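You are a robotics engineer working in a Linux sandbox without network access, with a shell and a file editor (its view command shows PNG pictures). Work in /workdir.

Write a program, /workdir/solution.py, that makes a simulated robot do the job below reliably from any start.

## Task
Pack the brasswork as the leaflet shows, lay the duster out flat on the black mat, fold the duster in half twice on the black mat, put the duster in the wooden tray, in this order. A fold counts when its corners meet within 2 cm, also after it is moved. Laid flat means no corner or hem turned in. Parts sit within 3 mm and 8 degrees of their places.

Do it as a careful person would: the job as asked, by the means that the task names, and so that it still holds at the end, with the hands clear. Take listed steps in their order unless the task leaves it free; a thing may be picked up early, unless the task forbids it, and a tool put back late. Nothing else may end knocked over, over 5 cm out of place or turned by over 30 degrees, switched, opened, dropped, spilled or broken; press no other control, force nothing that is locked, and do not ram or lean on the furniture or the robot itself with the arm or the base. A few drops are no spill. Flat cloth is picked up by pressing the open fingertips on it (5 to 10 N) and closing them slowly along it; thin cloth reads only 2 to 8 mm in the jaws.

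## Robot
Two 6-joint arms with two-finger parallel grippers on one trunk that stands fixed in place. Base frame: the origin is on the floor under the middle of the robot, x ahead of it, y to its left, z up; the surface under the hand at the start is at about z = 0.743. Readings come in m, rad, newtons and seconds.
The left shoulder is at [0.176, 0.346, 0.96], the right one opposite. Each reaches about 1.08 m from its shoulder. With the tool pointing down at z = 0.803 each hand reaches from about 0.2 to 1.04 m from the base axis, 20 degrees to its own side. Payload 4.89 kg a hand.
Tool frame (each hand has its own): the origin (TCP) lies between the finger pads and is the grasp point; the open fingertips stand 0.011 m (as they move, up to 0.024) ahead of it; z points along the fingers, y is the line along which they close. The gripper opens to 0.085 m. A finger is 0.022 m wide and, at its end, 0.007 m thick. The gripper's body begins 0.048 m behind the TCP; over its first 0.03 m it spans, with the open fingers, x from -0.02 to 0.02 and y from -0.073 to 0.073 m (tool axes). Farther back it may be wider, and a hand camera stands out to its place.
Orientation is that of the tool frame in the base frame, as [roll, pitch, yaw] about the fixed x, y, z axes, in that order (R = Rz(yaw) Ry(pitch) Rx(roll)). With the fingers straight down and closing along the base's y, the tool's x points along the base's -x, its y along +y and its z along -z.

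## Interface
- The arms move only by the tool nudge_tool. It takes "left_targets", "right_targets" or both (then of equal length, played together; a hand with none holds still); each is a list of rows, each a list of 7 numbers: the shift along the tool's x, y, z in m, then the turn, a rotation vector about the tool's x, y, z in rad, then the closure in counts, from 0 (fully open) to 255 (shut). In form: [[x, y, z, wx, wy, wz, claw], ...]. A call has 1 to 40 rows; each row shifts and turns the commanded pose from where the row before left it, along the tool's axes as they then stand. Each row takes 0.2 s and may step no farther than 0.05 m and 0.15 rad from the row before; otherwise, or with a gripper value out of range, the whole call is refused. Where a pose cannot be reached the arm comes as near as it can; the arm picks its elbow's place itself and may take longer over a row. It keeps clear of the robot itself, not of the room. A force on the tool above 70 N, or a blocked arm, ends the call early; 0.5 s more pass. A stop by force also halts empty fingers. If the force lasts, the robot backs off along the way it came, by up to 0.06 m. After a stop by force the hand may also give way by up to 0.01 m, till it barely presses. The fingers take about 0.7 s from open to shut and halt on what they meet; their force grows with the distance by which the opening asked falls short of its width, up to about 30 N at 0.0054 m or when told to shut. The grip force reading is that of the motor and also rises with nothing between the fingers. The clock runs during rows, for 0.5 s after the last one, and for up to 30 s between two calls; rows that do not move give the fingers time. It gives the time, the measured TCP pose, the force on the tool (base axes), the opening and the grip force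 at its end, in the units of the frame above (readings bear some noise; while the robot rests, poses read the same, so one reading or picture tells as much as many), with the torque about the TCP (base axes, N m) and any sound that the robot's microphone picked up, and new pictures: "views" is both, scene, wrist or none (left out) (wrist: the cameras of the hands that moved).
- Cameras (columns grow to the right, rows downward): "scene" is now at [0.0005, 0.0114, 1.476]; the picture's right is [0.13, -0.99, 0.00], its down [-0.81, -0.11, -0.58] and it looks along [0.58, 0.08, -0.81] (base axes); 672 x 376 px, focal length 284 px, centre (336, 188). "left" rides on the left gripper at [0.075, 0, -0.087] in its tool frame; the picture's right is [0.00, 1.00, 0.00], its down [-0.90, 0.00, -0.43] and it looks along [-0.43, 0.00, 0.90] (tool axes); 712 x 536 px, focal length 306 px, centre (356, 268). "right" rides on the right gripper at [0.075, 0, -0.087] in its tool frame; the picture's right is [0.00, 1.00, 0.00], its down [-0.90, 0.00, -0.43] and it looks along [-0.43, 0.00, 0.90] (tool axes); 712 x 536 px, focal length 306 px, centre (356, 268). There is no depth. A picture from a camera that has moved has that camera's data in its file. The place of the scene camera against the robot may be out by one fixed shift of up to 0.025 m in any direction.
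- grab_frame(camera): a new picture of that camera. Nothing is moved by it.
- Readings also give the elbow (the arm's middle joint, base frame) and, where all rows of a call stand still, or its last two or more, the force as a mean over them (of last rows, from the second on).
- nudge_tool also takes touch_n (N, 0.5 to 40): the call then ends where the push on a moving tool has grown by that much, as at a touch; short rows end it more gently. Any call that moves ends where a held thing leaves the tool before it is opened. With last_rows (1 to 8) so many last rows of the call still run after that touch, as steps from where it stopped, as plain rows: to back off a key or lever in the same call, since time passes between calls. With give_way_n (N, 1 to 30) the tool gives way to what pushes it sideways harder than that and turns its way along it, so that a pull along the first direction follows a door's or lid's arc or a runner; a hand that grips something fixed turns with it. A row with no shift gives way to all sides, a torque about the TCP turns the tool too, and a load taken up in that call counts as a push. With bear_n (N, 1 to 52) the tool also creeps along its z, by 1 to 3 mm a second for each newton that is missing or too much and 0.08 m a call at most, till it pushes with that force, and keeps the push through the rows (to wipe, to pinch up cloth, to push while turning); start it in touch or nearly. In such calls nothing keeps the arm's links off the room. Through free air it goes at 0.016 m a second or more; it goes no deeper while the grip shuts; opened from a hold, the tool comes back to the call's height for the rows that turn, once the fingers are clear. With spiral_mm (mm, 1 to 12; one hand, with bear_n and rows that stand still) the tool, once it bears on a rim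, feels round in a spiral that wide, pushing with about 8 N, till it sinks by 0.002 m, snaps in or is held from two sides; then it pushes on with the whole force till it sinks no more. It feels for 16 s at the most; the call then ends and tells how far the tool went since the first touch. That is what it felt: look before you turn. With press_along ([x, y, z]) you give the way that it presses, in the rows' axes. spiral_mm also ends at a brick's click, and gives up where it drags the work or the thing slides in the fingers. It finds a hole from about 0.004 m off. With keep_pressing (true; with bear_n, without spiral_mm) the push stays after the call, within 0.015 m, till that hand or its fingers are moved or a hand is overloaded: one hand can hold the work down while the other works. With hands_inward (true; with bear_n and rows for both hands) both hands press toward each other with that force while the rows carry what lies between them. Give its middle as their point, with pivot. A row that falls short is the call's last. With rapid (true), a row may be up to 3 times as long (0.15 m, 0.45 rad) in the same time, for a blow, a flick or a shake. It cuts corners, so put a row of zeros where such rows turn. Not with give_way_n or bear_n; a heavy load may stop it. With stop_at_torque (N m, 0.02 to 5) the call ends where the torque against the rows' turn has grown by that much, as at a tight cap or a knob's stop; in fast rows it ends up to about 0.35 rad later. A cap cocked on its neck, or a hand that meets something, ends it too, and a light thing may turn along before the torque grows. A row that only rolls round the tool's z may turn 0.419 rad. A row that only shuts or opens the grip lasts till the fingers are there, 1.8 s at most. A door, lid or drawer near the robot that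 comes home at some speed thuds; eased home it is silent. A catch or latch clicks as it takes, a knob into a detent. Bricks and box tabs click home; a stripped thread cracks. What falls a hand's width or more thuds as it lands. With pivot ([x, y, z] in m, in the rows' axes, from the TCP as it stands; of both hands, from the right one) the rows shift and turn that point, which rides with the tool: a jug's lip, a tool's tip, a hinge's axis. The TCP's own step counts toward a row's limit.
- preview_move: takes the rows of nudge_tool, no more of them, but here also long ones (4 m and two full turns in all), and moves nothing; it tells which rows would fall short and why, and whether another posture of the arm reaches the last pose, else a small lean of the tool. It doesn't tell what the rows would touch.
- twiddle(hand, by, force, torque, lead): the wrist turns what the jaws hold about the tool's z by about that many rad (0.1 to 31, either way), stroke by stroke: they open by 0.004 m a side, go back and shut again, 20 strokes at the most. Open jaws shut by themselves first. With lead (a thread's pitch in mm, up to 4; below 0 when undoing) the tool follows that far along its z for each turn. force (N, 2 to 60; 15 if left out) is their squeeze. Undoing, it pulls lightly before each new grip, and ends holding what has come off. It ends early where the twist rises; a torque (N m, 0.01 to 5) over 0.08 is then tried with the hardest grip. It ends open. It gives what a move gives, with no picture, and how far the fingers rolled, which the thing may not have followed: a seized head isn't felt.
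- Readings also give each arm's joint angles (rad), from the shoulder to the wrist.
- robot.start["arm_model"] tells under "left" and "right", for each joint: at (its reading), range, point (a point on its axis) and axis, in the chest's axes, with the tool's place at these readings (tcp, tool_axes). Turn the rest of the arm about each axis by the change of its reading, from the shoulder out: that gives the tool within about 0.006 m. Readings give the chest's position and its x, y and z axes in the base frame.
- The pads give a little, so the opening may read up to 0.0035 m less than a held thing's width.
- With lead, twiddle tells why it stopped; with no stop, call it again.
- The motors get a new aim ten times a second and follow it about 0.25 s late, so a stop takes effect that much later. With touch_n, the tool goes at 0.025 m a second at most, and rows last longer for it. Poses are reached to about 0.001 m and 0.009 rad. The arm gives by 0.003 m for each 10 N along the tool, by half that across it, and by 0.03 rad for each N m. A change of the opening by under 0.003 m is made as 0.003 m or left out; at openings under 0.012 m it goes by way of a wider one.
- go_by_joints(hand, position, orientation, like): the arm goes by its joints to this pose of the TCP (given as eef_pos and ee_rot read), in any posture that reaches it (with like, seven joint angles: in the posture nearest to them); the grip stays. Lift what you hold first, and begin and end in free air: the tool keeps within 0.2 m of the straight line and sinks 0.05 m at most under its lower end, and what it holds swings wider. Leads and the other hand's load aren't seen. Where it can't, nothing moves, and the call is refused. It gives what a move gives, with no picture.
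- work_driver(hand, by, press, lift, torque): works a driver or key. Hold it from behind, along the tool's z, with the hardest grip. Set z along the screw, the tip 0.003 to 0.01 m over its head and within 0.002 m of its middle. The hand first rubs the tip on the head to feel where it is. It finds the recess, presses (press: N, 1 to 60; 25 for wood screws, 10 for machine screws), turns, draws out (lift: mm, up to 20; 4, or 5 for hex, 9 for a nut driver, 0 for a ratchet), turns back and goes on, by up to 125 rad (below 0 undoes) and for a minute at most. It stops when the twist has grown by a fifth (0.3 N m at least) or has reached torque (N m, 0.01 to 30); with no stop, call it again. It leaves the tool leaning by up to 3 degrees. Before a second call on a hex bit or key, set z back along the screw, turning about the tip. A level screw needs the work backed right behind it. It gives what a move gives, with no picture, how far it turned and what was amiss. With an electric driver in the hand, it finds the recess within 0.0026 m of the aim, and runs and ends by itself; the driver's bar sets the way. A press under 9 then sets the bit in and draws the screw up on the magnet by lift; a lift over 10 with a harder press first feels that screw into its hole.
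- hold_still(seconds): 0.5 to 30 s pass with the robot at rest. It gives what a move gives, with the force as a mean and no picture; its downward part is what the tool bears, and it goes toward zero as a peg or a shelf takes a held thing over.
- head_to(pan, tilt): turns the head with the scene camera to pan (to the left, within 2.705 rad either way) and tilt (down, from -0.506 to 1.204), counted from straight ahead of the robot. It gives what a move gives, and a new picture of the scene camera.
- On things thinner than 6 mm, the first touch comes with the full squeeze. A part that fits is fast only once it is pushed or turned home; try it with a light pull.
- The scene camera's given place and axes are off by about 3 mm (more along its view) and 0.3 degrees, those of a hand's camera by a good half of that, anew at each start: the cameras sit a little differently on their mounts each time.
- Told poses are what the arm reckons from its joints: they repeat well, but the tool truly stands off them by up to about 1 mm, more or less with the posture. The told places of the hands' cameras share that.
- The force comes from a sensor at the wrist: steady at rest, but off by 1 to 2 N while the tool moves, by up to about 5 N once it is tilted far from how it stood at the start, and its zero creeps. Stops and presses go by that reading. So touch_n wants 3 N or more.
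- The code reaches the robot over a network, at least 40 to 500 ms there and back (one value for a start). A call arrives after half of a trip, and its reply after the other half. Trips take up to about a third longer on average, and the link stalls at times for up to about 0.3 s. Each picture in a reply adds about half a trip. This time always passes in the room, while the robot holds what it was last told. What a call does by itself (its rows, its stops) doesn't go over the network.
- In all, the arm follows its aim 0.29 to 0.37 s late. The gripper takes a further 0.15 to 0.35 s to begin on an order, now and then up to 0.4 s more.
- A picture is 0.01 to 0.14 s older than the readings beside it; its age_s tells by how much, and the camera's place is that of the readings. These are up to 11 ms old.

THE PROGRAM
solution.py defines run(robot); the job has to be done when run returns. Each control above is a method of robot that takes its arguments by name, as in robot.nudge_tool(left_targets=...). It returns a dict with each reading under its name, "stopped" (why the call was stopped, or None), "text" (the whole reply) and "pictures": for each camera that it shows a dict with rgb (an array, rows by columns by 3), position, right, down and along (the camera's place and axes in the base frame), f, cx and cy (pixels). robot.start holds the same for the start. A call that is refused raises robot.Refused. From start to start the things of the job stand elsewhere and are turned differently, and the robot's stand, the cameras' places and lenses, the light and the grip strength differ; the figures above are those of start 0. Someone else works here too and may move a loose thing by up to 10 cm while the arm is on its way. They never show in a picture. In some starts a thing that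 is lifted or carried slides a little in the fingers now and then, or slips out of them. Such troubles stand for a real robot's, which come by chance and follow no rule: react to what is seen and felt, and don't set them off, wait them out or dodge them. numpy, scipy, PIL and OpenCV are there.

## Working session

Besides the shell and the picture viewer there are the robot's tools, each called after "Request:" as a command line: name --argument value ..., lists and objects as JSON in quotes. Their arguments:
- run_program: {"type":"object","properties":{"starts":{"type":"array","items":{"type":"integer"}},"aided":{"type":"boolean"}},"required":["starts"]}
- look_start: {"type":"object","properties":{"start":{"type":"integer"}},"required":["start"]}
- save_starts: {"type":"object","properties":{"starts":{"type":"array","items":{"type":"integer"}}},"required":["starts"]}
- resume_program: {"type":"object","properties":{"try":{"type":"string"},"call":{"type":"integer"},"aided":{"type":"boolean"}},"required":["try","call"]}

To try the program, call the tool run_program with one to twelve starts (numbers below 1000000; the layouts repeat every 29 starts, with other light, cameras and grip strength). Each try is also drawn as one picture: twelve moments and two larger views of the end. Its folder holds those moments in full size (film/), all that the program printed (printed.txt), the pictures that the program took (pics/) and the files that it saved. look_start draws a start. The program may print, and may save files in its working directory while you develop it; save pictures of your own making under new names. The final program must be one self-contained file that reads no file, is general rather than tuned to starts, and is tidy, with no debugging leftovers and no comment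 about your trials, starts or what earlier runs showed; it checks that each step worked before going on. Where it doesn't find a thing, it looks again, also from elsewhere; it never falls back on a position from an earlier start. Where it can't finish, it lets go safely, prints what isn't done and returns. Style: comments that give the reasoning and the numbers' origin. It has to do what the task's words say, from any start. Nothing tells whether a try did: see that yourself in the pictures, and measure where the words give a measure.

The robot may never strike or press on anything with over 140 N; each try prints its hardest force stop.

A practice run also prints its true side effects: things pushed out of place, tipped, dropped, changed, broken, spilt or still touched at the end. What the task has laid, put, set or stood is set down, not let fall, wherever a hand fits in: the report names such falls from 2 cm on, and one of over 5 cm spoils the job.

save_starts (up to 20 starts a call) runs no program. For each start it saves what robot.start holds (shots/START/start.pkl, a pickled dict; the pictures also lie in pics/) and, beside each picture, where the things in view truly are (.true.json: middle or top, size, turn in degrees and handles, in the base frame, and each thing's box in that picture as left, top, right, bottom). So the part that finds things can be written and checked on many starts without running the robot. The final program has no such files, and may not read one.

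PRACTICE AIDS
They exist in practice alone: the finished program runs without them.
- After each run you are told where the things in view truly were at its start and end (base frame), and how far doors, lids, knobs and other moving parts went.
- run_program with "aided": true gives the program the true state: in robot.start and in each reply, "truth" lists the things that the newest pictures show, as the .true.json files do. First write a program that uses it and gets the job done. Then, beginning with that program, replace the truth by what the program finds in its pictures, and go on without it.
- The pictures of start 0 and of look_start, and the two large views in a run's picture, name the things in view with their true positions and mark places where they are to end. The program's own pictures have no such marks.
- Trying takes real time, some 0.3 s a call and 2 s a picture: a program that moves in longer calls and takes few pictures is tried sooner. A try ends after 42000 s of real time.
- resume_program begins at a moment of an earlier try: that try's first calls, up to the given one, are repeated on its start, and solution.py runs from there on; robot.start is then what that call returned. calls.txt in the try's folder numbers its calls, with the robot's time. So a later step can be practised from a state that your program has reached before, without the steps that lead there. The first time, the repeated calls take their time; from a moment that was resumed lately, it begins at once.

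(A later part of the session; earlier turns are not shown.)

```bash
cd /workdir; wc -l src/*.py; cat dev/build.sh; cat src/f_duster.py
```

```text
  235 src/a_core.py
   82 src/b_see.py
  342 src/c_shapes.py
  375 src/d_brass.py
   75 src/e_outline.py
  556 src/f_duster.py
   42 src/g_run.py
 1707 total
#!/bin/bash
# build.sh [experiment file]
cd /workdir
if [ -z "$1" ]; then cat src/*.py > solution.py; else cat src/*.py dev/harness.py "$@" > solution.py; fi
python -c "import ast;ast.parse(open('solution.py').read())" && python -c "import solution" && date


# ----------------------------------------------------------------------- handling the duster

PRESS_N = 7        # within the 5 to 10 N at which the fingertips hold cloth
OVER_Z = 0.84      # with the TCP this high the fingertips pass over the tray and a rumpled duster
LAYER = 0.0017     # what a layer of cloth measures under a fingertip
STILL = [0] * 6
INNER, OUTER = 1, -1
# The left, near, far and right edge, each by its ends for the left hand and for the right.
EDGES = [[NEAR_LEFT, FAR_LEFT], [NEAR_LEFT, NEAR_RIGHT], [FAR_LEFT, FAR_RIGHT], [NEAR_RIGHT, FAR_RIGHT]]
P = dict(release=(0.035, 0.045), arc=(0.085, 0.11), short=((0.008, 0.001), (0.003, 0.003)), carry=0.085, high=0.006, tab=(0.035, 0.043, 0.065), force={1: 12, 2: 12, 4: 14},
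         along=(0.07, 0.06), right=0.018, eased={1: 0.013, 2: 0.023}, drag=4, stagger=0.007, stroke=3,
         pin=(0.085, 0.115), strokes=[((0.08, 0.075), (0.07, 0.008)), ((0.063, 0.082), (0.018, 0.012))])


@dataclass
class Hold:
    """A hand's hold on an edge: one finger pins the cloth, and the other sweeps the edge up to it."""
    hand: str
    pin: np.ndarray     # where the inner finger stands
    inward: np.ndarray  # from the edge into the cloth
    pitch: float        # keeps two hands' wrists apart

    def pose(self, tip, gap, lean, finger=INNER):
        """The tool's pose with this finger's tip at tip and the wrist leaning inward by lean."""
        middle = heading(self.hand, self.pin)
        yaw = middle + wrap(bearing(self.inward) + np.pi / 2 - middle, np.pi)
        rotation = Rotation.from_rotvec(np.cross(UP, at(self.inward, 0)) * lean) * down(yaw, self.pitch)
        side = finger * np.sign(rotation.apply([0, 1, 0])[:2] @ self.inward)
        return at(tip - rotation.apply([0, side * gap / 2, tip_length(gap)]), tip[2] - fingertip(rotation, gap, side)[2]), rotation


class Duster:
    """Both hands lay the duster on the mat and fold it; the right one takes it to the tray."""

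    def __init__(self, arms):
        self.arms = arms
        self.mat = None
        self.tray = None
        self.doubts = []  # what was measured outside the task's limits

    # Looking

    def parked(self, hand):
        side = 0.40 if hand == LEFT else -0.44
        return at([max(self.mat.foot[0] - 0.05, 0.5), self.mat.foot[1] + side], 1.0), down()

    def stand(self, hand, position, rotation):
        """Brings the open hand to this pose and the other one out of its way; returns whether it could."""
        goals = {own: (position, rotation) if own == hand else self.parked(own)
                 for own in ((LEFT, RIGHT) if self.mat else (hand,))}
        self.arms.claw[hand] = 0
        return self.arms.withdraw(goals, CLEAR_Z) is None

    def look_at(self, hand, xy, half):
        """A picture that takes in half on either side of xy along x."""
        for pitch in (0.15, -0.1, -0.3):  # the later ones keep the arm farther from the body
            # Over the fingers, an upright hand's camera sees from 0.27 rad behind to 0.58 ahead of straight down.
            near, far = np.tan(pitch + np.array([-0.27, 0.58]))
            rotation = down(0, pitch)
            position = at(xy, CLOTH_Z) + half / (far - near) * np.array([-near - far, 0, 2.04]) - rotation.apply(CAMERA)
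            while spare_reach(hand, position, rotation) < 0.015 and np.linalg.norm(position[:2] - ARM_AXIS[hand]) > 0.6:
                position += [-0.003, 0.01 * np.sign(ARM_AXIS[hand][1] - position[1]), 0]
            if spare_reach(hand, position, rotation) > 0.015 and self.stand(hand, position, rotation):
                break
        return self.arms.look(hand)

    def look_close(self, xy, outward):
        """A close picture of a corner from outside it, from where each layer's edge shows as a dark line."""
        for pitch, hand in product((0.1, -0.15), (LEFT, RIGHT) if xy[1] > self.mat.foot[1] - 0.27 else (RIGHT,)):
            position, rotation = at(xy - 0.01 * outward, MAT_Z + 0.065), down(bearing(-outward), pitch)
            if spare_reach(hand, position, rotation) > 0.03 and self.stand(hand, position, rotation):
                return self.arms.look(hand)
        raise Trouble("no hand gets over the duster's corner")

    def locate(self, hand, kind, half, places):
        """Finds the mat or the tray from one of these places, and measures it from where all of it shows."""
        yaws = np.radians(np.arange(-40, 41, 5))
        for xy in places:
            for _ in range(2):
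                view = self.look_at(hand, xy, half[0] + 0.04)
                thing = find_flat(view, kind, yaws)
                if thing is None:
                    break
                if thing.match > 0.6 and view.shows(thing.foot + thing.rotation.apply(np.c_[SQUARE * (half + 0.01), np.zeros(4)])):
                    return thing
                xy = thing.foot
        raise Trouble(f"the {kind.name} is not to be seen")

    def find_tray(self):
        places = [self.mat.foot[:2] + offset for offset in ([-0.05, -0.42], [0.08, -0.42], [-0.02, -0.33])]
        self.tray = self.locate(RIGHT, TRAY, TRAY_HALF, places)

    def see(self, xy, half):
        """The duster's whole outline, looked for round xy first."""
        places = [self.mat.foot[:2] + offset for offset in ([0, 0], [0.2, -0.4], [0, -0.4], [0.2, 0])]
        for _ in range(7):
            hand = LEFT if xy[1] > self.mat.foot[1] - 0.12 else RIGHT
            outline = Outline(self.look_at(hand, xy, half))
            found = outline.area > 0.1 * SIDE ** 2
            if found and outline.whole:
                return outline
            if not found and not places:
                break
            xy, half = outline.centre if found else places.pop(0), min(half + 0.04, 0.28)
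        raise Trouble("the duster is not to be seen")

    # Sliding it with shut fingertips

    def has_room(self, hand, position, rotation):
        """In reach, with the gripper's knuckles clear of the leaflet behind the mat's left part, and the
        wrist clear of the wall at the bench's right end."""
        knuckles, wrist = (position - back * rotation.apply(UP) - self.mat.foot for back in (0.08, 0.242))
        return (spare_reach(hand, position, rotation) > 0.012 and (knuckles[0] < 0.19 or knuckles[1] < 0.035)
                and wrist[1] > -0.52)

    def leanings(self, tracks, z):
        """Ways to hold shut fingers along {hand: points}, the best first, each as {hand: poses}.
        Upright or leading fingertips chatter, so the wrist leans ahead as far as the reach allows."""
        ways = []
        for tilt in (0.45, 0.6, 0.3):
            choices = []
            for hand, track in tracks.items():
                choices.append([])
                for yaw in heading(hand, track[0]) + np.linspace(-2.5, 2.5, 13):
                    rotation = down(yaw, tilt)
                    poses = [(at(xy, z) - fingertip(rotation, 0.0, 0), rotation) for xy in track]
                    if all(self.has_room(hand, *pose) for pose in poses):
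                        wrists = np.array([position - 0.242 * rotation.apply(UP) for position, _ in poses])
                        leading = max(toward(yaw) @ unit(track[-1] - track[0]), -0.6)
                        choices[-1].append((leading + 0.1 * abs(yaw - heading(hand, track[0])), wrists, poses))
            for own in product(*choices):
                apart = np.linalg.norm(own[0][1] - own[-1][1], axis=1).min() if len(own) > 1 else 1.0
                cost = sum(choice[0] for choice in own) + 2 * abs(tilt - 0.48) + 20 * max(0.27 - apart, 0)
                ways.append((cost, {hand: choice[2] for hand, choice in zip(tracks, own)}))
        return [poses for _, poses in sorted(ways, key=lambda way: way[0])]

    def stance(self, tracks, layers):
        """Poses of shut fingertips along {hand: points} that the arms can follow, or None."""
        arms = self.arms
        aside = {hand: self.parked(hand) for hand in (LEFT, RIGHT) if hand not in tracks}
        if aside:
            arms.withdraw(aside, CLEAR_Z)
        for poses in self.leanings(tracks, MAT_Z + layers * LAYER)[:24:3]:
            if arms.can({hand: [(at(own[0][0], OVER_Z), own[0][1]), *own, (at(own[-1][0], OVER_Z), None)]
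                         for hand, own in poses.items()}):
                arms.claw.update({hand: closure(0.012) for hand in tracks})  # shut tips would pinch a pleat
                return poses
        return None

    def press(self, poses, force, step=0.02, height=OVER_Z, **options):
        """Comes down from this height on the first of {hand: poses} and bears on the cloth through the others."""
        arms = self.arms
        over = {hand: [(at(own[0][0], height), own[0][1]), (own[0][0] + 0.008 * UP, None)] for hand, own in poses.items()}
        # The last millimetres slowly: the arm's mass makes a hard knock of a quick touch.
        if arms.move(over) or arms.move({hand: own[:1] for hand, own in poses.items()}, step=0.002):
            return
        bear = dict(bear_n=force, press_along=arms.downward(next(iter(poses))))
        arms.send({hand: [STILL + [arms.claw[hand]]] * 3 for hand in poses}, **bear, **options)
        rest = {hand: [(at(position, arms.position(hand)[2]), None) for position, _ in own[1:]] for hand, own in poses.items()}
        if all(rest.values()):
            arms.move(rest, step=step, **bear)

    def lift(self, hands, height=OVER_Z):
        self.arms.move({hand: [(at(self.arms.position(hand), height), None)] for hand in hands}, step=0.03)

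    def slide(self, tracks, layers=1, force=PRESS_N, step=0.02):
        """Presses each hand's fingertips on the cloth and draws them along {hand: points}.
        Returns False if the arms can't get there."""
        poses = self.stance(tracks, layers)
        if poses:
            self.press(poses, force, step)
            self.lift(poses)
        return poses is not None

    def iron(self, corner, yaw, strokes, layers):
        """The right hand holds the folded duster down, and the left one strokes it toward its open edge.
        That draws the top layer taut, and slides over it once it is. Places count from the near left corner."""
        def place(forward, inside):
            return corner + turned([forward, -inside], yaw)
        track = [place(*point) for stroke in strokes for point in stroke]
        poses = self.stance({LEFT: track, RIGHT: [place(*P['pin'])] * len(track)}, layers)
        if poses:
            self.arms.move({hand: [(at(own[0][0], OVER_Z), own[0][1])] for hand, own in poses.items()})
            self.press({RIGHT: poses[RIGHT][:1]}, 15, keep_pressing=True)
            for first in range(0, len(track), 2):
                self.press({LEFT: poses[LEFT][first:first + 2]}, P['stroke'], 0.008, height=MAT_Z + 0.07)
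                self.lift([LEFT], MAT_Z + 0.07)
                self.note(Hold(LEFT, 0, 0, 0), 'stroke')
            self.lift(poses)

    def next_leg(self, outline, goal):
        """Where the duster goes next, and its leading corners (for the left hand and for the right).
        Cloth slides off the tray's rim but crumples against it. So it goes straight to the left
        till it is past the tray, then forward between the tray and the leaflet."""
        tray_back, tray_side = self.tray.foot[:2] + turned(SQUARE * TRAY_HALF, self.tray.yaw).max(0)
        lane = max(tray_side + 0.005 + SIDE / 2, self.mat.foot[1] - 0.11)
        if outline.corners[NEAR_RIGHT, 1] < tray_side - 0.015:
            near = outline.corners[EDGES[1], 0]
            return np.array([np.clip(tray_back + 0.03, near.mean(), near.max()) + SIDE / 2, lane]), EDGES[0]
        if outline.centre[0] > goal[0] + 0.05:
            return np.array([goal[0], max(lane, min(outline.centre[1], goal[1]))]), EDGES[1]
        return goal, max(EDGES, key=lambda edge: DIAGONALS[edge].sum(0) @ (goal - outline.centre))

    def tow(self, outline, goal, edge):
        """Draws the duster toward goal by this edge, for as far as the fingers can go at once.
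        Returns where its middle should then be."""
        shares = np.linspace(0, 1, 41)
        length = np.linalg.norm(goal - outline.centre) + abs(outline.yaw) * SIDE / 2

        def way(point):  # it is turned square over the first two thirds of the way
            offset = np.exp(-1j * outline.yaw * np.minimum(1.5 * shares, 1)) * complex(*(point - outline.centre))
            return outline.centre + np.outer(shares, goal - outline.centre) + np.c_[offset.real, offset.imag]

        def free(hand, track):
            # A pressing finger jams against the mat's 3 mm edge, so one that starts beside it stays there.
            beside = beyond(self.mat, MAT_HALF, track)
            return (((beside[0] < -0.008) | (beside > 0.02)) & (beyond(self.tray, TRAY_HALF, track) > 0.03)
                    & (np.linalg.norm(track - ARM_AXIS[hand], axis=1) < 1.02))
        start, end = outline.corners[edge]
        outward = unit(start + end - 2 * outline.centre)
        spots = [(along, abs(inset - 0.025), outline.edge(start + along / SIDE * (end - start), outward) - inset * outward)
                 for along, inset in product(np.arange(0.025, SIDE - 0.02, 0.015), (0.014, 0.028))]
        choices = {LEFT: [], RIGHT: []}
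        for (along, cost, spot), hand in product(spots, choices):
            share = shares[max(np.argmin(np.r_[free(hand, way(spot)), False]) - 1, 0)]
            # A leading corner that overhangs its finger by much catches on the mat and rolls under.
            if share * length > min(0.06, 0.7 * length) and (hand == RIGHT or along < 0.06):
                choices[hand].append((share, along, cost, way(spot)))
        # Two fingers near the corners keep the edge taut. One alone serves for a short way only.
        plans = [(min(left[0], right[0]), {LEFT: left, RIGHT: right}, left[1] + SIDE - right[1] + left[2] + right[2])
                 for left, right in product(*choices.values()) if right[1] - left[1] > 0.11]
        plans += [(min(left[0], 0.09 / length), {LEFT: left}, left[1] + left[2]) for left in choices[LEFT]]
        plans.sort(key=lambda plan: 1.2 * plan[2] - plan[0] * (length + 0.1))
        for count in (2, 1):
            for share, hands, _ in [plan for plan in plans if len(plan[1]) == count][:41:8]:
                stops = np.linspace(0, 40 * share, 4).round().astype(int)
                if self.slide({hand: own[3][stops] for hand, own in hands.items()}):
                    return way(outline.centre)[stops[-1]]
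        # No finger gets at the first corner. Drawn along its other diagonal, the duster lets it trail
< truncated lines 256-295 >
...ots[index], spots[index] + missing * (-1.5 if inward else 1)]
            self.slide({LEFT if index in (NEAR_LEFT, FAR_LEFT) else RIGHT: track}, step=0.01)

    def lay_flat(self, xy):
        # To the right of the mat's middle, the duster and the hands keep away from the leaflet.
        goal = self.mat.foot[:2] + [-0.006, -0.04]
        repairs = 0
        for _ in range(12):
            outline = self.see(xy, 0.25)
            xy = outline.centre
            # Beyond the far edge a finger has to find room on the mat.
            room = -beyond(self.mat, MAT_HALF, outline.corners[[FAR_LEFT, FAR_RIGHT]]).max()
            if beyond(self.mat, MAT_HALF, outline.points).max() > 0.003 or abs(goal - xy)[1] > 0.03 or room < 0.011:
                xy = self.tow(outline, *self.next_leg(outline, goal))
            elif self.flat(outline):
                return outline
            else:
                self.smooth(outline, inward=repairs == 1)
                repairs += 1
        raise Trouble("the duster would not lie flat on the mat")

    # Taking it by an edge

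    def load_share(self, hold):
        """Where the hand bears on the cloth: -1 on its outer finger alone, 1 on its inner one."""
        force, torque = (np.array(self.arms.state[hold.hand + name]) for name in ("_contact_force", "_wrist_torque"))
        inward, gap = at(hold.inward, 0), self.arms.gap(hold.hand)
        return -(torque @ np.cross(UP, inward) + tip_length(gap) * force @ inward) / max(force[2], 3) / (gap / 2 + 0.003)

    def take(self, hold, layers, tab):
        """Gathers the edge into the jaws; returns whether they have cloth."""
        arms, hand = self.arms, hold.hand
        # The outer finger starts beyond the cloth, but on the mat: it would jam against the mat's edge.
        span = tab + np.clip(-beyond(self.mat, MAT_HALF, hold.pin - tab * hold.inward) - 0.004, 0.003, 0.009)

        def pose(gap, drop):  # the outer finger stands lower by the cloth's thickness, to catch every layer
            return hold.pose(at(hold.pin, MAT_Z + drop), gap, -min(drop / (gap + 0.007), 0.25))

        def bear(gaps, drop):
            steps = [(arms.position(hand), arms.rotation(hand))] + [pose(gap, drop) for gap in gaps]
            rows = [[*r0.inv().apply((p1 - p0) * [1, 1, 0]), *(r0.inv() * r1).as_rotvec().clip(-0.08, 0.08), closure(gap)]
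                    for (p0, r0), (p1, r1), gap in zip(steps, steps[1:], gaps)]
            arms.claw[hand] = closure(gaps[-1])
            stopped = arms.send({hand: rows}, bear_n=P['force'][layers], press_along=arms.downward(hand))
            return "force" not in (stopped or "") and arms.gap(hand) < gaps[-1] + 0.014  # else a finger has jammed
        drop = layers * LAYER
        position, rotation = pose(span, drop)
        arms.claw[hand] = closure(span)
        if arms.move({hand: [(at(position, OVER_Z), rotation), (position + 0.02 * UP, None), (position + 0.002 * UP, None)]}):
            return False
        if not bear([span] * 7, drop):
            return False
        for change in (0.001, 0.001, 0.0007, 0.0005):
            share = self.load_share(hold)
            if abs(share) < 0.4:
                break
            drop += change * np.sign(share)
            bear([span] * 3, drop)
        # In short calls: the tips swing forward as they shut, and the push is set anew with each call.
        eased = P['eased'].get(layers, 0.0)
        gaps = np.linspace(span, eased, int(np.ceil((span - eased) / (0.0045 if eased else 0.0053))) + 1)[1:]
        if not all(bear(part, drop) for part in np.array_split(gaps, int(np.ceil(len(gaps) / (6 if eased else 7))))):
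            return False
        if eased:
            # The push is eased for the last stretch, where the pads would otherwise jam the cloth on the mat.
            arms.shift({hand: 0.0002 * P['force'][layers] * UP})
            way = arms.rotation(hand).inv().apply(at(hold.inward, 0) * (eased - 0.006) / 2 + 0.0004 * UP)
            arms.claw[hand] = closure(0.0)
            arms.send({hand: [[*way / 8, 0, 0, 0, closure(gap)] for gap in np.linspace(eased, 0.0, 9)[1:]]})
        arms.grip([hand], 0.0, rows=2)
        return self.holding([hold])

    def holding(self, holds):
        return all(0.0008 < self.arms.gap(hold.hand) < 0.015 for hold in holds)

    def let_go(self, holds):
        hands = [hold.hand for hold in holds]
        self.arms.grip(hands, 0.035, rows=2)
        self.lift(hands)

    def release(self, holds, tips, gap):
        """Opens away from the outer finger, which now trails: the gathered edge springs out forward."""
        self.arms.claw.update({hold.hand: closure(gap) for hold in holds})
        self.arms.move({hold.hand: [hold.pose(tip, gap, 0.0, OUTER)] for hold, tip in zip(holds, tips)}, step=0.006, rest=2)

    def unroll(self, holds, tips, way, level):
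        """The trailing finger sweeps out what has stayed curled, and presses it flat."""
        arms = self.arms
        arms.move({hold.hand: [hold.pose(at(tip[:2] + along * hold.inward, level), arms.gap(hold.hand), -0.1, OUTER) for along in (0, way)]
                   for hold, tip in zip(holds, tips)}, step=0.008)
        arms.send({hold.hand: [STILL + [arms.claw[hold.hand]]] * 7 for hold in holds}, bear_n=PRESS_N)

    def put_back(self, holds, level=MAT_Z + 0.009):
        """Lays a held edge down at its pin; it springs nearly flat as the outer finger opens."""
        arms = self.arms
        arms.move({hold.hand: [hold.pose(at(hold.pin, level), min(arms.gap(hold.hand), 0.04), 0.0)] for hold in holds}, step=0.015)
        arms.claw.update({hold.hand: closure(0.045) for hold in holds})
        arms.move({hold.hand: [hold.pose(at(hold.pin, level), 0.045, 0.0)] for hold in holds}, step=0.006, rest=2)
        self.lift([hold.hand for hold in holds])

    def left_behind(self, hold, corner, along):
        """Whether cloth still lies within 45 mm of where this corner's edge was: a layer was missed."""
        view = self.arms.look(hold.hand)
        deep, aside = np.meshgrid(np.arange(0, 0.045, 0.002), np.arange(0, 0.12, 0.002))
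        points = corner + deep[..., None] * hold.inward + aside[..., None] * along
        return view.sample(view.yellow, np.dstack([points, np.full(deep.shape, CLOTH_Z)])).sum() > 20

    def peek(self, holds, tag):
        pass

    def note(self, hold, tag):
        pass

    def fold(self, outline, pairs, layers):
        """Carries two corners over to two others: {hand: (from, to)}."""
        arms = self.arms
        holds, ends = [], []
        tab = P['tab'][layers - 1]
        (a, a2), (b, b2) = (outline.corners[list(pair)] for pair in pairs.values())
        inward = unit(a2 + b2 - a - b)
        close = layers == 2
        for hand, corner, other, target, other_target in zip(pairs, (a, b), (b, a), (a2, b2), (b2, a2)):
            along = P['along'][layers - 1] if hand == RIGHT or not close else 0.025
            pin = outline.edge(corner + along * unit(other - corner), -inward) + tab * inward
            holds.append(Hold(hand, pin, inward, {RIGHT: 0.32, LEFT: -0.26}[hand] if close else 0.0))
            ends.append(target + along * unit(other_target - target) - inward * (tab + P['short'][layers - 1][hand == LEFT])
                        + (not close) * P['stagger'] * unit(b2 - a2))
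        for count, hold in enumerate(holds):
            if close and count == 0:
                arms.withdraw({LEFT: self.parked(LEFT)}, CLEAR_Z)
            if not self.take(hold, layers, tab):
                self.put_back(holds[:count + 1])
                return False
            self.note(hold, 'shut')
        self.peek(holds, 'taken')
        level = MAT_Z + 0.004 * layers
        low = level + P['high']

        def route(hold, end):
            return [hold.pose(at(hold.pin + share * (end - hold.pin), MAT_Z + share * (low - MAT_Z) + 0.005 * (share < 1) + P['arc'][layers - 1] * np.sin(np.pi * share)), 0.0,
                              -0.25 * (1 - share)) for share in np.linspace(0, 1, 9)[1:]]
        routes = {hold.hand: route(hold, end) for hold, end in zip(holds, ends)}
        arms.move({hand: own[:2] for hand, own in routes.items()}, step=0.018)
        self.note(holds[0], 'lifted')
        if not self.holding(holds) or (close and self.left_behind(holds[0], a, unit(b - a))):
            arms.move({hand: own[:1] for hand, own in routes.items()}, step=0.018)
            self.put_back(holds)
            return False
        arms.move({hand: own[2:5] for hand, own in routes.items()}, step=0.018)
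        self.note(holds[0], 'over')
        arms.move({hand: own[5:] for hand, own in routes.items()}, step=0.018)
        self.peek(holds, 'carried')
        self.release(holds, [at(end, low) for end in ends], P['release'][layers - 1])
        if not close:
            self.unroll(holds, ends, tab + 0.002, level + 0.003)
        self.lift(pairs)
        self.note(holds[0], 'released')
        return True

    # Folding

    def corners(self, near, outward, layers):
        """The top layer's tip and the whole stack's tip at this corner of the folded duster."""
        return layer_corners(self.look_close(near, outward), near, outward, MAT_Z + layers * LAYER)

    def drag(self, spot, way, layers):
        """Draws the top layer this way with a light touch."""
        hands = (LEFT, RIGHT) if spot[1] > self.mat.foot[1] - 0.05 else (RIGHT, LEFT)
        return any(self.slide({hand: [spot, spot + way]}, layers, force=P['drag'], step=0.005) for hand in hands)

    def fold_in_half(self, flat):
        """Folds the far edge onto the near one; returns the outline."""
        for _ in range(3):
            if self.fold(flat, {RIGHT: (FAR_RIGHT, NEAR_RIGHT), LEFT: (FAR_LEFT, NEAR_LEFT)}, 1):
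                break
            flat = self.lay_flat(flat.centre)
        else:
            raise Trouble("the fingers got no hold of the duster's far edge")
        forward = toward(flat.yaw)
        for index, expected in ((NEAR_RIGHT, -0.005), (NEAR_LEFT, 0.001)):
            under, outward = flat.corners[index], unit(flat.corners[index] - flat.centre)
            for trims_left in (2, 1, 0):
                top, _ = self.corners(under, outward, 2)
                short = (top - under) @ forward - expected
                if abs(short) < 0.007 or not trims_left:
                    break
                # Cloth can only be pulled: out by the corner, back from near the fold.
                self.drag(top - 0.04 * outward + (0 if short > 0 else 0.09) * forward, -1.3 * short * forward, 2)
            self.judge("after the first fold", top, under)
        return self.see(flat.centre - SIDE / 4 * forward, 0.17)

    def fold_in_quarters(self, half):
        """Folds the right edge onto the left one; returns the outline."""
        for _ in range(3):
            if self.fold(half, {RIGHT: (NEAR_RIGHT, NEAR_LEFT), LEFT: (FAR_RIGHT, FAR_LEFT)}, 2):
                break
            half = self.see(half.centre, 0.17)
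        else:
            raise Trouble("the fingers got no hold of both layers of the duster")
        under = half.corners[NEAR_LEFT]
        forward, left = toward(half.yaw), toward(half.yaw + np.pi / 2)

        outward = unit(left - forward)
        self.iron(under, half.yaw, P['strokes'], 4)
        top, stack = self.corners(under, outward, 4)
        if (stack - top) @ left > 0.004:
            self.iron(under, half.yaw, P['strokes'][-1:], 4)
            top, stack = self.corners(under, outward, 4)
        for _ in range(2):
            # On the way to the tray the top layer creeps back by about this lead.
            way = under + 0.008 * left - top
            way -= left * max(0.6 * way @ left + (stack - under) @ left - 0.014, 0) * (way @ left > 0)
            if np.abs([way @ forward, way @ left]).max() < 0.007:
                break
            self.drag(top - 0.04 * outward - (0 if way @ left > -0.005 else 0.09) * left, way, 4)
            top, stack = self.corners(under, outward, 4)
        self.judge("after the second fold", top, stack, under)
        return self.see(under + SIDE / 4 * (forward - left), 0.14)

    def judge(self, when, *corners):
        apart = max(np.linalg.norm(one - other) for one, other in product(corners, corners))
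        print("CORNERS", when, apart)
        if apart > 0.02:
            self.doubts.append(f"{when} the duster's corners are {100 * apart:.1f} cm apart")

    # To the tray

    def put_in_tray(self, outline):
        for _ in range(3):
            self.find_tray()
            self.stow(outline)
            outline = self.see(self.tray.foot[:2], 0.14)
            if beyond(self.tray, TRAY_HALF, outline.centre) < -0.04:
                break
        else:
            raise Trouble("the duster is not in the tray")
        for slides_left in (2, 1, 0):
            # Seen from above, what lies on the rim seems to stand out a little.
            if beyond(self.tray, TRAY_HALF, outline.points).max() < 0.0:
                break
            if not slides_left:
                raise Trouble("the duster hangs over the tray's rim")
            way = self.tray.foot[:2] - outline.centre  # on the smooth wood it slides as a whole
            self.slide({RIGHT: [outline.centre + way / 2, outline.centre + 1.5 * way]}, 5, step=0.01)
            outline = self.see(self.tray.foot[:2], 0.14)
        corner, outward = outline.corners[NEAR_LEFT], turned(unit(DIAGONALS[NEAR_LEFT]), outline.yaw)
        top, stack = self.corners(corner, outward, 5)
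        if P.get('tray'):
            self.iron(corner, outline.yaw, P['strokes'][-1:], 5)
            top, stack = self.corners(corner, outward, 5)
        self.judge("in the tray", top, stack)

    def stow(self, outline):
        """Draws the folded duster by its thick edge over the rim and lays it in the middle of the tray."""
        arms = self.arms
        tab = P['tab'][2]
        middle = outline.corners[[NEAR_RIGHT, FAR_RIGHT]].mean(0)
        inward = unit(outline.centre - middle)
        hold = Hold(RIGHT, outline.edge(middle, -inward) + tab * inward, inward, 0.0)
        arms.withdraw({LEFT: self.parked(LEFT)}, CLEAR_Z)
        if not self.take(hold, 4, tab):
            self.let_go([hold])
            return False
        self.note(hold, 'shut')
        back = toward(np.pi / 2 + wrap(self.tray.yaw, np.pi / 2))
        there = Hold(RIGHT, self.tray.foot[:2] - back * (SIDE / 4 - tab + P['right']), back, 0.0)
        height = P['carry']
        arms.move({RIGHT: [hold.pose(at(hold.pin - 0.085 * inward, CLOTH_Z + height), 0.0, -0.3)]}, step=0.018)
        self.note(hold, 'lifted')
        arms.move({RIGHT: [there.pose(at(there.pin + 0.07 * back, CLOTH_Z + height), 0.0, -0.1)]}, step=0.018)
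        self.note(hold, 'over')
        arms.move({RIGHT: [there.pose(at(there.pin, CLOTH_Z + 0.015), 0.0, 0.0)]}, step=0.018)
        self.note(hold, 'tray')
        held = self.holding([hold])
        self.let_go([there])
        return held
```

```bash
cd /workdir; cat src/a_core.py src/g_run.py; cat dev/mc.py
```

```text
"""Packs the brasswork, lays the duster flat on the mat, folds it twice and puts it in the tray.

Lengths are in metres in the base frame, unless a table says millimetres. Where things stand is
found in the wrist cameras' pictures; only their shapes, colours and heights are built in.
"""
from dataclasses import dataclass, replace
from itertools import product

import cv2
import numpy as np
from scipy.optimize import minimize
from scipy.spatial.transform import Rotation

LEFT, RIGHT = "left", "right"
UP = np.array([0.0, 0.0, 1.0])
BENCH_Z = 0.740  # the bench's top
MAT_Z = 0.743    # the mat is 3 mm thick


class Trouble(Exception):
    """A step could not be done."""


def unit(vector):
    return np.asarray(vector, float) / max(np.linalg.norm(vector), 1e-12)


def at(xy, z):
    return np.array([xy[0], xy[1], z], float)


def bearing(vector):
    return float(np.arctan2(vector[1], vector[0]))


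def toward(angle):
    return np.array([np.cos(angle), np.sin(angle)])


def wrap(angle, period=2 * np.pi):
    return (angle + period / 2) % period - period / 2


def ramp(value, low, high):
    return np.clip((value - low) / (high - low), 0, 1)


def spin(yaw):
    return Rotation.from_rotvec(UP * yaw)


def turned(xy, angle):
    return np.asarray(xy) @ spin(angle).as_matrix()[:2, :2].T


# ------------------------------------------------------------------------------------ the arms

FINGERS_DOWN = Rotation.from_matrix(np.diag([-1.0, 1.0, -1.0]))
FULL_GAP = 0.085
CAMERA = np.array([0.075, 0.0, -0.087])  # the wrist camera's place in the tool's frame
# From robot.start["arm_model"]: each arm swings about an upright axis, the hand hangs 0.134 m
# inward of the arm's plane, and the last joint turns 3.05 rad either way (less a margin here).
ARM_AXIS = {LEFT: np.array([0.06, 0.42]), RIGHT: np.array([0.06, -0.42])}
HAND_OFFSET = {LEFT: 0.134, RIGHT: -0.134}
SHOULDER_Z = 0.96
WRIST_RANGE = 3.0


def down(yaw=0.0, pitch=0.0):
    """Fingers down and closing along y, tipped forward by pitch, then turned by yaw."""
    return spin(yaw) * Rotation.from_euler("y", -pitch) * FINGERS_DOWN


def heading(hand, position):
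    """The yaw at which the last joint is in the middle of its range."""
    reach = np.asarray(position)[:2] - ARM_AXIS[hand]
    return bearing(reach) + np.arcsin(HAND_OFFSET[hand] / max(np.linalg.norm(reach), 0.15))


def reachable_yaw(hand, position, yaw):
    middle = heading(hand, position)
    return middle + np.clip(wrap(yaw - middle), -WRIST_RANGE, WRIST_RANGE)


def spare_reach(hand, position, rotation):
    """How far the arm is from its limits. Upper arm and forearm are 0.816 m together; from their
    end a 0.1 m link leads to the tool's axis, 0.242 m behind the TCP. With that wrist nearer than
    0.285 m to the arm's axis, a low hand folds the arm against the robot's body."""
    pointing = rotation.apply(UP)
    wrist = position - 0.242 * pointing
    forward = at(toward(heading(hand, wrist)), 0)
    end = wrist - 0.1 * unit(np.cross(pointing, np.cross(UP, forward))) - at(ARM_AXIS[hand], SHOULDER_Z)
    return min(0.816 - np.hypot(end @ forward, end[2]), np.linalg.norm(wrist[:2] - ARM_AXIS[hand]) - 0.285)


def tip_length(gap):
    """How far the fingertips stand ahead of the TCP: they swing on arcs, 11 mm open to 24 shut."""
    return float(np.interp(gap, [0.0, 0.03, 0.05, 0.07, FULL_GAP], [0.0245, 0.024, 0.022, 0.017, 0.011]))


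def fingertip(rotation, gap, side):
    """From the TCP to the lowest corner of one pad's end; side is -1 or 1 along the tool's y."""
    low = np.clip(-rotation.apply([1, 0, 0])[2] / 0.1, -1, 1)
    return rotation.apply([0.011 * low, side * gap / 2, tip_length(gap)])


def closure(gap):
    return float(np.clip(255 * (1 - gap / FULL_GAP), 0, 255))


def between(hand, start, end, step, turn_step):
    """Poses from start to end, one for each row, turning the way that the last joint allows."""
    yaws, leans = [], []
    for position, rotation in (start, end):
        turn = rotation * FINGERS_DOWN.inv()
        middle = heading(hand, position)
        yaws.append(middle + wrap(2 * np.arctan2(*turn.as_quat()[2:]) - middle))
        leans.append(spin(-yaws[-1]) * turn)
    tip = (leans[0].inv() * leans[1]).as_rotvec()
    angle = abs(yaws[1] - yaws[0]) + np.linalg.norm(tip)
    rows = max(np.linalg.norm(end[0] - start[0]) / step, angle / turn_step)

    def pose(share):
        return (start[0] + share * (end[0] - start[0]),
                spin(yaws[0] + share * (yaws[1] - yaws[0])) * leans[0]
                * Rotation.from_rotvec(share * tip) * FINGERS_DOWN)
    return pose, max(1, int(np.ceil(rows)))


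class Arms:
    """Moves the hands to poses of the base frame and keeps the newest readings."""

    def __init__(self, robot):
        self.robot = robot
        self.state = dict(robot.start)
        self.claw = {hand: closure(self.gap(hand)) for hand in (LEFT, RIGHT)}
        self.camera_error = {hand: np.zeros(3) for hand in (LEFT, RIGHT)}

    def position(self, hand):
        return np.array(self.state[hand + "_eef_pos"])

    def rotation(self, hand):
        return Rotation.from_euler("xyz", self.state[hand + "_ee_rot"])

    def gap(self, hand):
        return self.state[hand + "_finger_gap"]

    def downward(self, hand):
        """Straight down, in the tool's axes."""
        return [float(v) for v in self.rotation(hand).inv().apply(-UP)]

    def send(self, rows, **options):
        """Plays {hand: rows}; returns why that was stopped, or None."""
        count = len(next(iter(rows.values())))
        for first in range(0, count, 40):
            targets = {hand + "_targets": [[float(v) for v in row] for row in own[first:first + 40]]
                       for hand, own in rows.items()}
            self.state.update(self.robot.nudge_tool(**targets, **options))
            if self.state["stopped"]:
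                break
        return self.state["stopped"]

    def rows(self, routes, step, turn_step=0.14):
        """Rows for {hand: [(position, rotation or None), ...]}; the hands pass their poses together.
        A row may shift 0.05 m and turn 0.15 rad."""
        last = {hand: (self.position(hand), self.rotation(hand)) for hand in routes}
        rows = {hand: [] for hand in routes}
        for poses in zip(*routes.values()):
            legs = {hand: between(hand, last[hand], (np.asarray(p, float), last[hand][1] if r is None else r),
                                  step, turn_step)
                    for hand, (p, r) in zip(routes, poses)}
            count = max(own for _, own in legs.values())
            for hand, (pose, _) in legs.items():
                for index in range(1, count + 1):
                    (p0, r0), last[hand] = last[hand], pose(index / count)
                    shift, turn = r0.inv().apply(last[hand][0] - p0), r0.inv() * last[hand][1]
                    rows[hand].append([*shift, *turn.as_rotvec(), self.claw[hand]])
        return rows

    def move(self, routes, step=0.045, rest=0, **options):
        """Follows the routes, then rests for so many rows; returns what went amiss, or None."""
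        rows = self.rows(routes, step)
        for hand in rows:
            rows[hand] += [[0] * 6 + [self.claw[hand]]] * rest
        stopped = self.send(rows, **options)
        # A row out of reach ends the call without a stop; under bear_n the height is the robot's affair.
        axes = 2 if "bear_n" in options else 3
        short = any(np.linalg.norm((self.position(hand) - route[-1][0])[:axes]) > 0.008
                    for hand, route in routes.items())
        return stopped or ("out of reach" if short else None)

    def can(self, routes):
        """Whether the arms could follow these routes to their ends."""
        targets = {hand + "_targets": [[float(v) for v in row] for row in own]
                   for hand, own in self.rows(routes, 0.2, 0.45).items()}
        return "fall short" not in self.robot.preview_move(**targets)["text"]

    def go(self, hand, position, rotation=None, **options):
        return self.move({hand: [(position, rotation)]}, **options)

    def shift(self, offsets, **options):
        return self.move({hand: [(self.position(hand) + offset, None)] for hand, offset in offsets.items()}, **options)

    def travel(self, hand, position, rotation, height, **options):
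        """Up to the given height, across, and down to the pose."""
        here = self.position(hand)
        route = [(at(here, height), None)] if here[2] < height - 0.003 else []
        route.append((at(position, max(height, position[2])), rotation))
        if position[2] < height:
            route.append((position, rotation))
        return self.move({hand: route}, **options)

    def withdraw(self, goals, height):
        """Up to the given height and on to {hand: pose}. Where a hand is hemmed in by the other arm
        or by the body, it first steps to its own side or forward."""
        for forward, aside in ((0, 0), (0, 0.05), (0.06, 0), (0.06, 0.1), (-0.05, 0.05)):
            routes = {}
            for hand, goal in goals.items():
                first = self.position(hand) + [forward, aside * np.sign(ARM_AXIS[hand][1]), 0.02 * bool(forward or aside)]
                routes[hand] = [(first, None), (at(first, max(first[2], height)), None), goal]
            if self.can(routes):
                return self.move(routes, rest=2)
        return "out of reach"

    def grip(self, hands, gap, rows=1, **options):
        """Sets the opening; over several rows it changes evenly."""
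        plan = {hand: [[0] * 6 + [claw] for claw in np.linspace(self.claw[hand], closure(gap), rows + 1)[1:]]
                for hand in hands}
        self.claw.update({hand: closure(gap) for hand in hands})
        return self.send(plan, **options)

    def look(self, hand):
        picture = self.robot.grab_frame(camera=hand)["pictures"][hand]
        return View(picture, self.rotation(hand).apply(self.camera_error[hand]))



# ------------------------------------------------------------------------------------- the job

def clear_hands(arms):
    """Sets down whatever a hand still holds, opens it and takes it up out of the way."""
    for hand in (LEFT, RIGHT):
        if arms.claw[hand] == closure(0.0) and arms.gap(hand) > 0.0008:
            arms.go(hand, at(arms.position(hand), BENCH_Z + 0.02), step=0.004, touch_n=5)
        arms.grip([hand], min(arms.gap(hand) + 0.03, FULL_GAP), rows=2)
        arms.withdraw({hand: (at(arms.position(hand), max(arms.position(hand)[2], 0.95)), None)}, CLEAR_Z)


def run(robot):
    arms = Arms(robot)
    packer, duster = Packer(arms), Duster(arms)
    to_do = ["pack the brasswork", "lay the duster flat", "fold it once", "fold it again", "put it in the tray"]
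    try:
        arms.go(RIGHT, [0.55, -0.35, 1.0], down())  # out of the left arm's way
        packer.calibrate()
        # The searches begin where the bench has room: the mat right of the block, the tray right of the mat.
        beside = packer.block.foot[:2] - [0.035, 0.395]
        duster.mat = duster.locate(LEFT, MAT, MAT_HALF, [beside, beside + [0.05, -0.1], beside + [-0.05, 0.1]])
        packer.pack(duster.mat)
        if not packer.missing():
            to_do.remove("pack the brasswork")
        duster.find_tray()
        outline = duster.lay_flat(duster.mat.foot[:2] + [0.22, -0.4])
        to_do.remove("lay the duster flat")
        outline = duster.fold_in_half(outline)
        to_do.remove("fold it once")
        outline = duster.fold_in_quarters(outline)
        to_do.remove("fold it again")
        duster.put_in_tray(outline)
        to_do.remove("put it in the tray")
        arms.withdraw({RIGHT: duster.parked(RIGHT)}, CLEAR_Z)
        packer.inspect(packer.filled)  # it has to hold at the end
    except (Trouble, robot.Refused) as trouble:
        print("Stopped:", trouble)
    clear_hands(arms)
    faults = [f"not done: {step}" for step in to_do] + [f"not in the block: {name}" for name in packer.missing()] + duster.doubts
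    print("\n".join(faults) or "All is done.")
import sys,re,glob,numpy as np
np.set_printoptions(suppress=True,precision=1,linewidth=200)
g=lambda l:np.array([eval(x) for x in re.findall(r'\[[-\d,]+\]',l)]).astype(float)
REL=[];PRE=[];CR=[];CB=[];CZ=[]
for D in sorted(glob.glob('runs/02[678]_start*')+glob.glob('runs/019*')):
    L=open(D+'/log.txt').read().split('\n')
    if D[5:8] in('027','028') and not (D[5:8]=='027' and ' A 1' in L[0]) and D[-3:]!='229':
        i=L.index('FOLD1'); B=g([l for l in L[:i] if l.startswith('DUSTER')][-1]); C=g([l for l in L[i:] if 'released' in l][0])
        REL.append(C-C[0]); PRE.append([B[2]-B[1],B[3]-B[0]])
    S=[k for k,l in enumerate(L) if l.startswith('STOW')]
    if not S or 'False' in L[S[0]]: continue
    k=S[0]; T=[j for j in range(k) if L[j].startswith('TAKE')][-1]
    pre=[l for l in L[:T] if l.startswith('DUSTER') and ' note ' not in l]; post=[l for l in L[k:] if l.startswith('DUSTER')]
    if not pre or not post: continue
    B,C=g(pre[-1]),g(post[0])
    if np.linalg.norm(B[:,None]-B[None],axis=2).max()>40: continue
    CR.append((C-C[0])-(B-B[0])); CB.append(B-B[0]); CZ.append(C[:,2]-C[0,2])
REL,PRE,CR,CB,CZ=map(np.array,(REL,PRE,CR,CB,CZ))
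Dof=lambda X:X[...,2,1]-X[...,1,1]+X[...,3,1]
if __name__=='__main__':
    print(len(REL),len(CR)); print('pre',PRE.mean(0),PRE.std(0)); print('rel',REL.mean(0),REL.std(0)); print('creep',CR.mean(0),CR.std(0),CZ.mean(0))
    print('D rel',Dof(REL).mean(),Dof(REL).std(),'regress creep of D on D',np.polyfit(Dof(CB),Dof(CR),1), np.std(Dof(CR)))
    for nm,y in (('c1',CR[:,1,1]),('c2',CR[:,2,1]),('c3',CR[:,3,1]),('c2-c1',CR[:,2,1]-CR[:,1,1])):
        X=np.c_[Dof(CB),CB[:,2,1],CB[:,1,2],np.ones(len(y))]; b=np.linalg.lstsq(X,y,rcond=None)[0]; print(nm,np.round(b,2).tolist(),(y-X@b).std())
    for nm,y in (('c1x',CR[:,1,0]),('c2x',CR[:,2,0]),('c2-c1 x',CR[:,2,0]-CR[:,1,0])):
        X=np.c_[CB[:,1,0],CB[:,2,0],CB[:,3,0],np.ones(len(y))]; b=np.linalg.lstsq(X,y,rcond=None)[0]; print(nm,np.round(b,2).tolist(),(y-X@b).std())
    print('c2-c1 x: pre vs rel',np.c_[PRE[:,0,0],(REL[:,2]-REL[:,1])[:,0]].T); print('y',np.c_[PRE[:,0,1],(REL[:,2]-REL[:,1])[:,1]].T)
```

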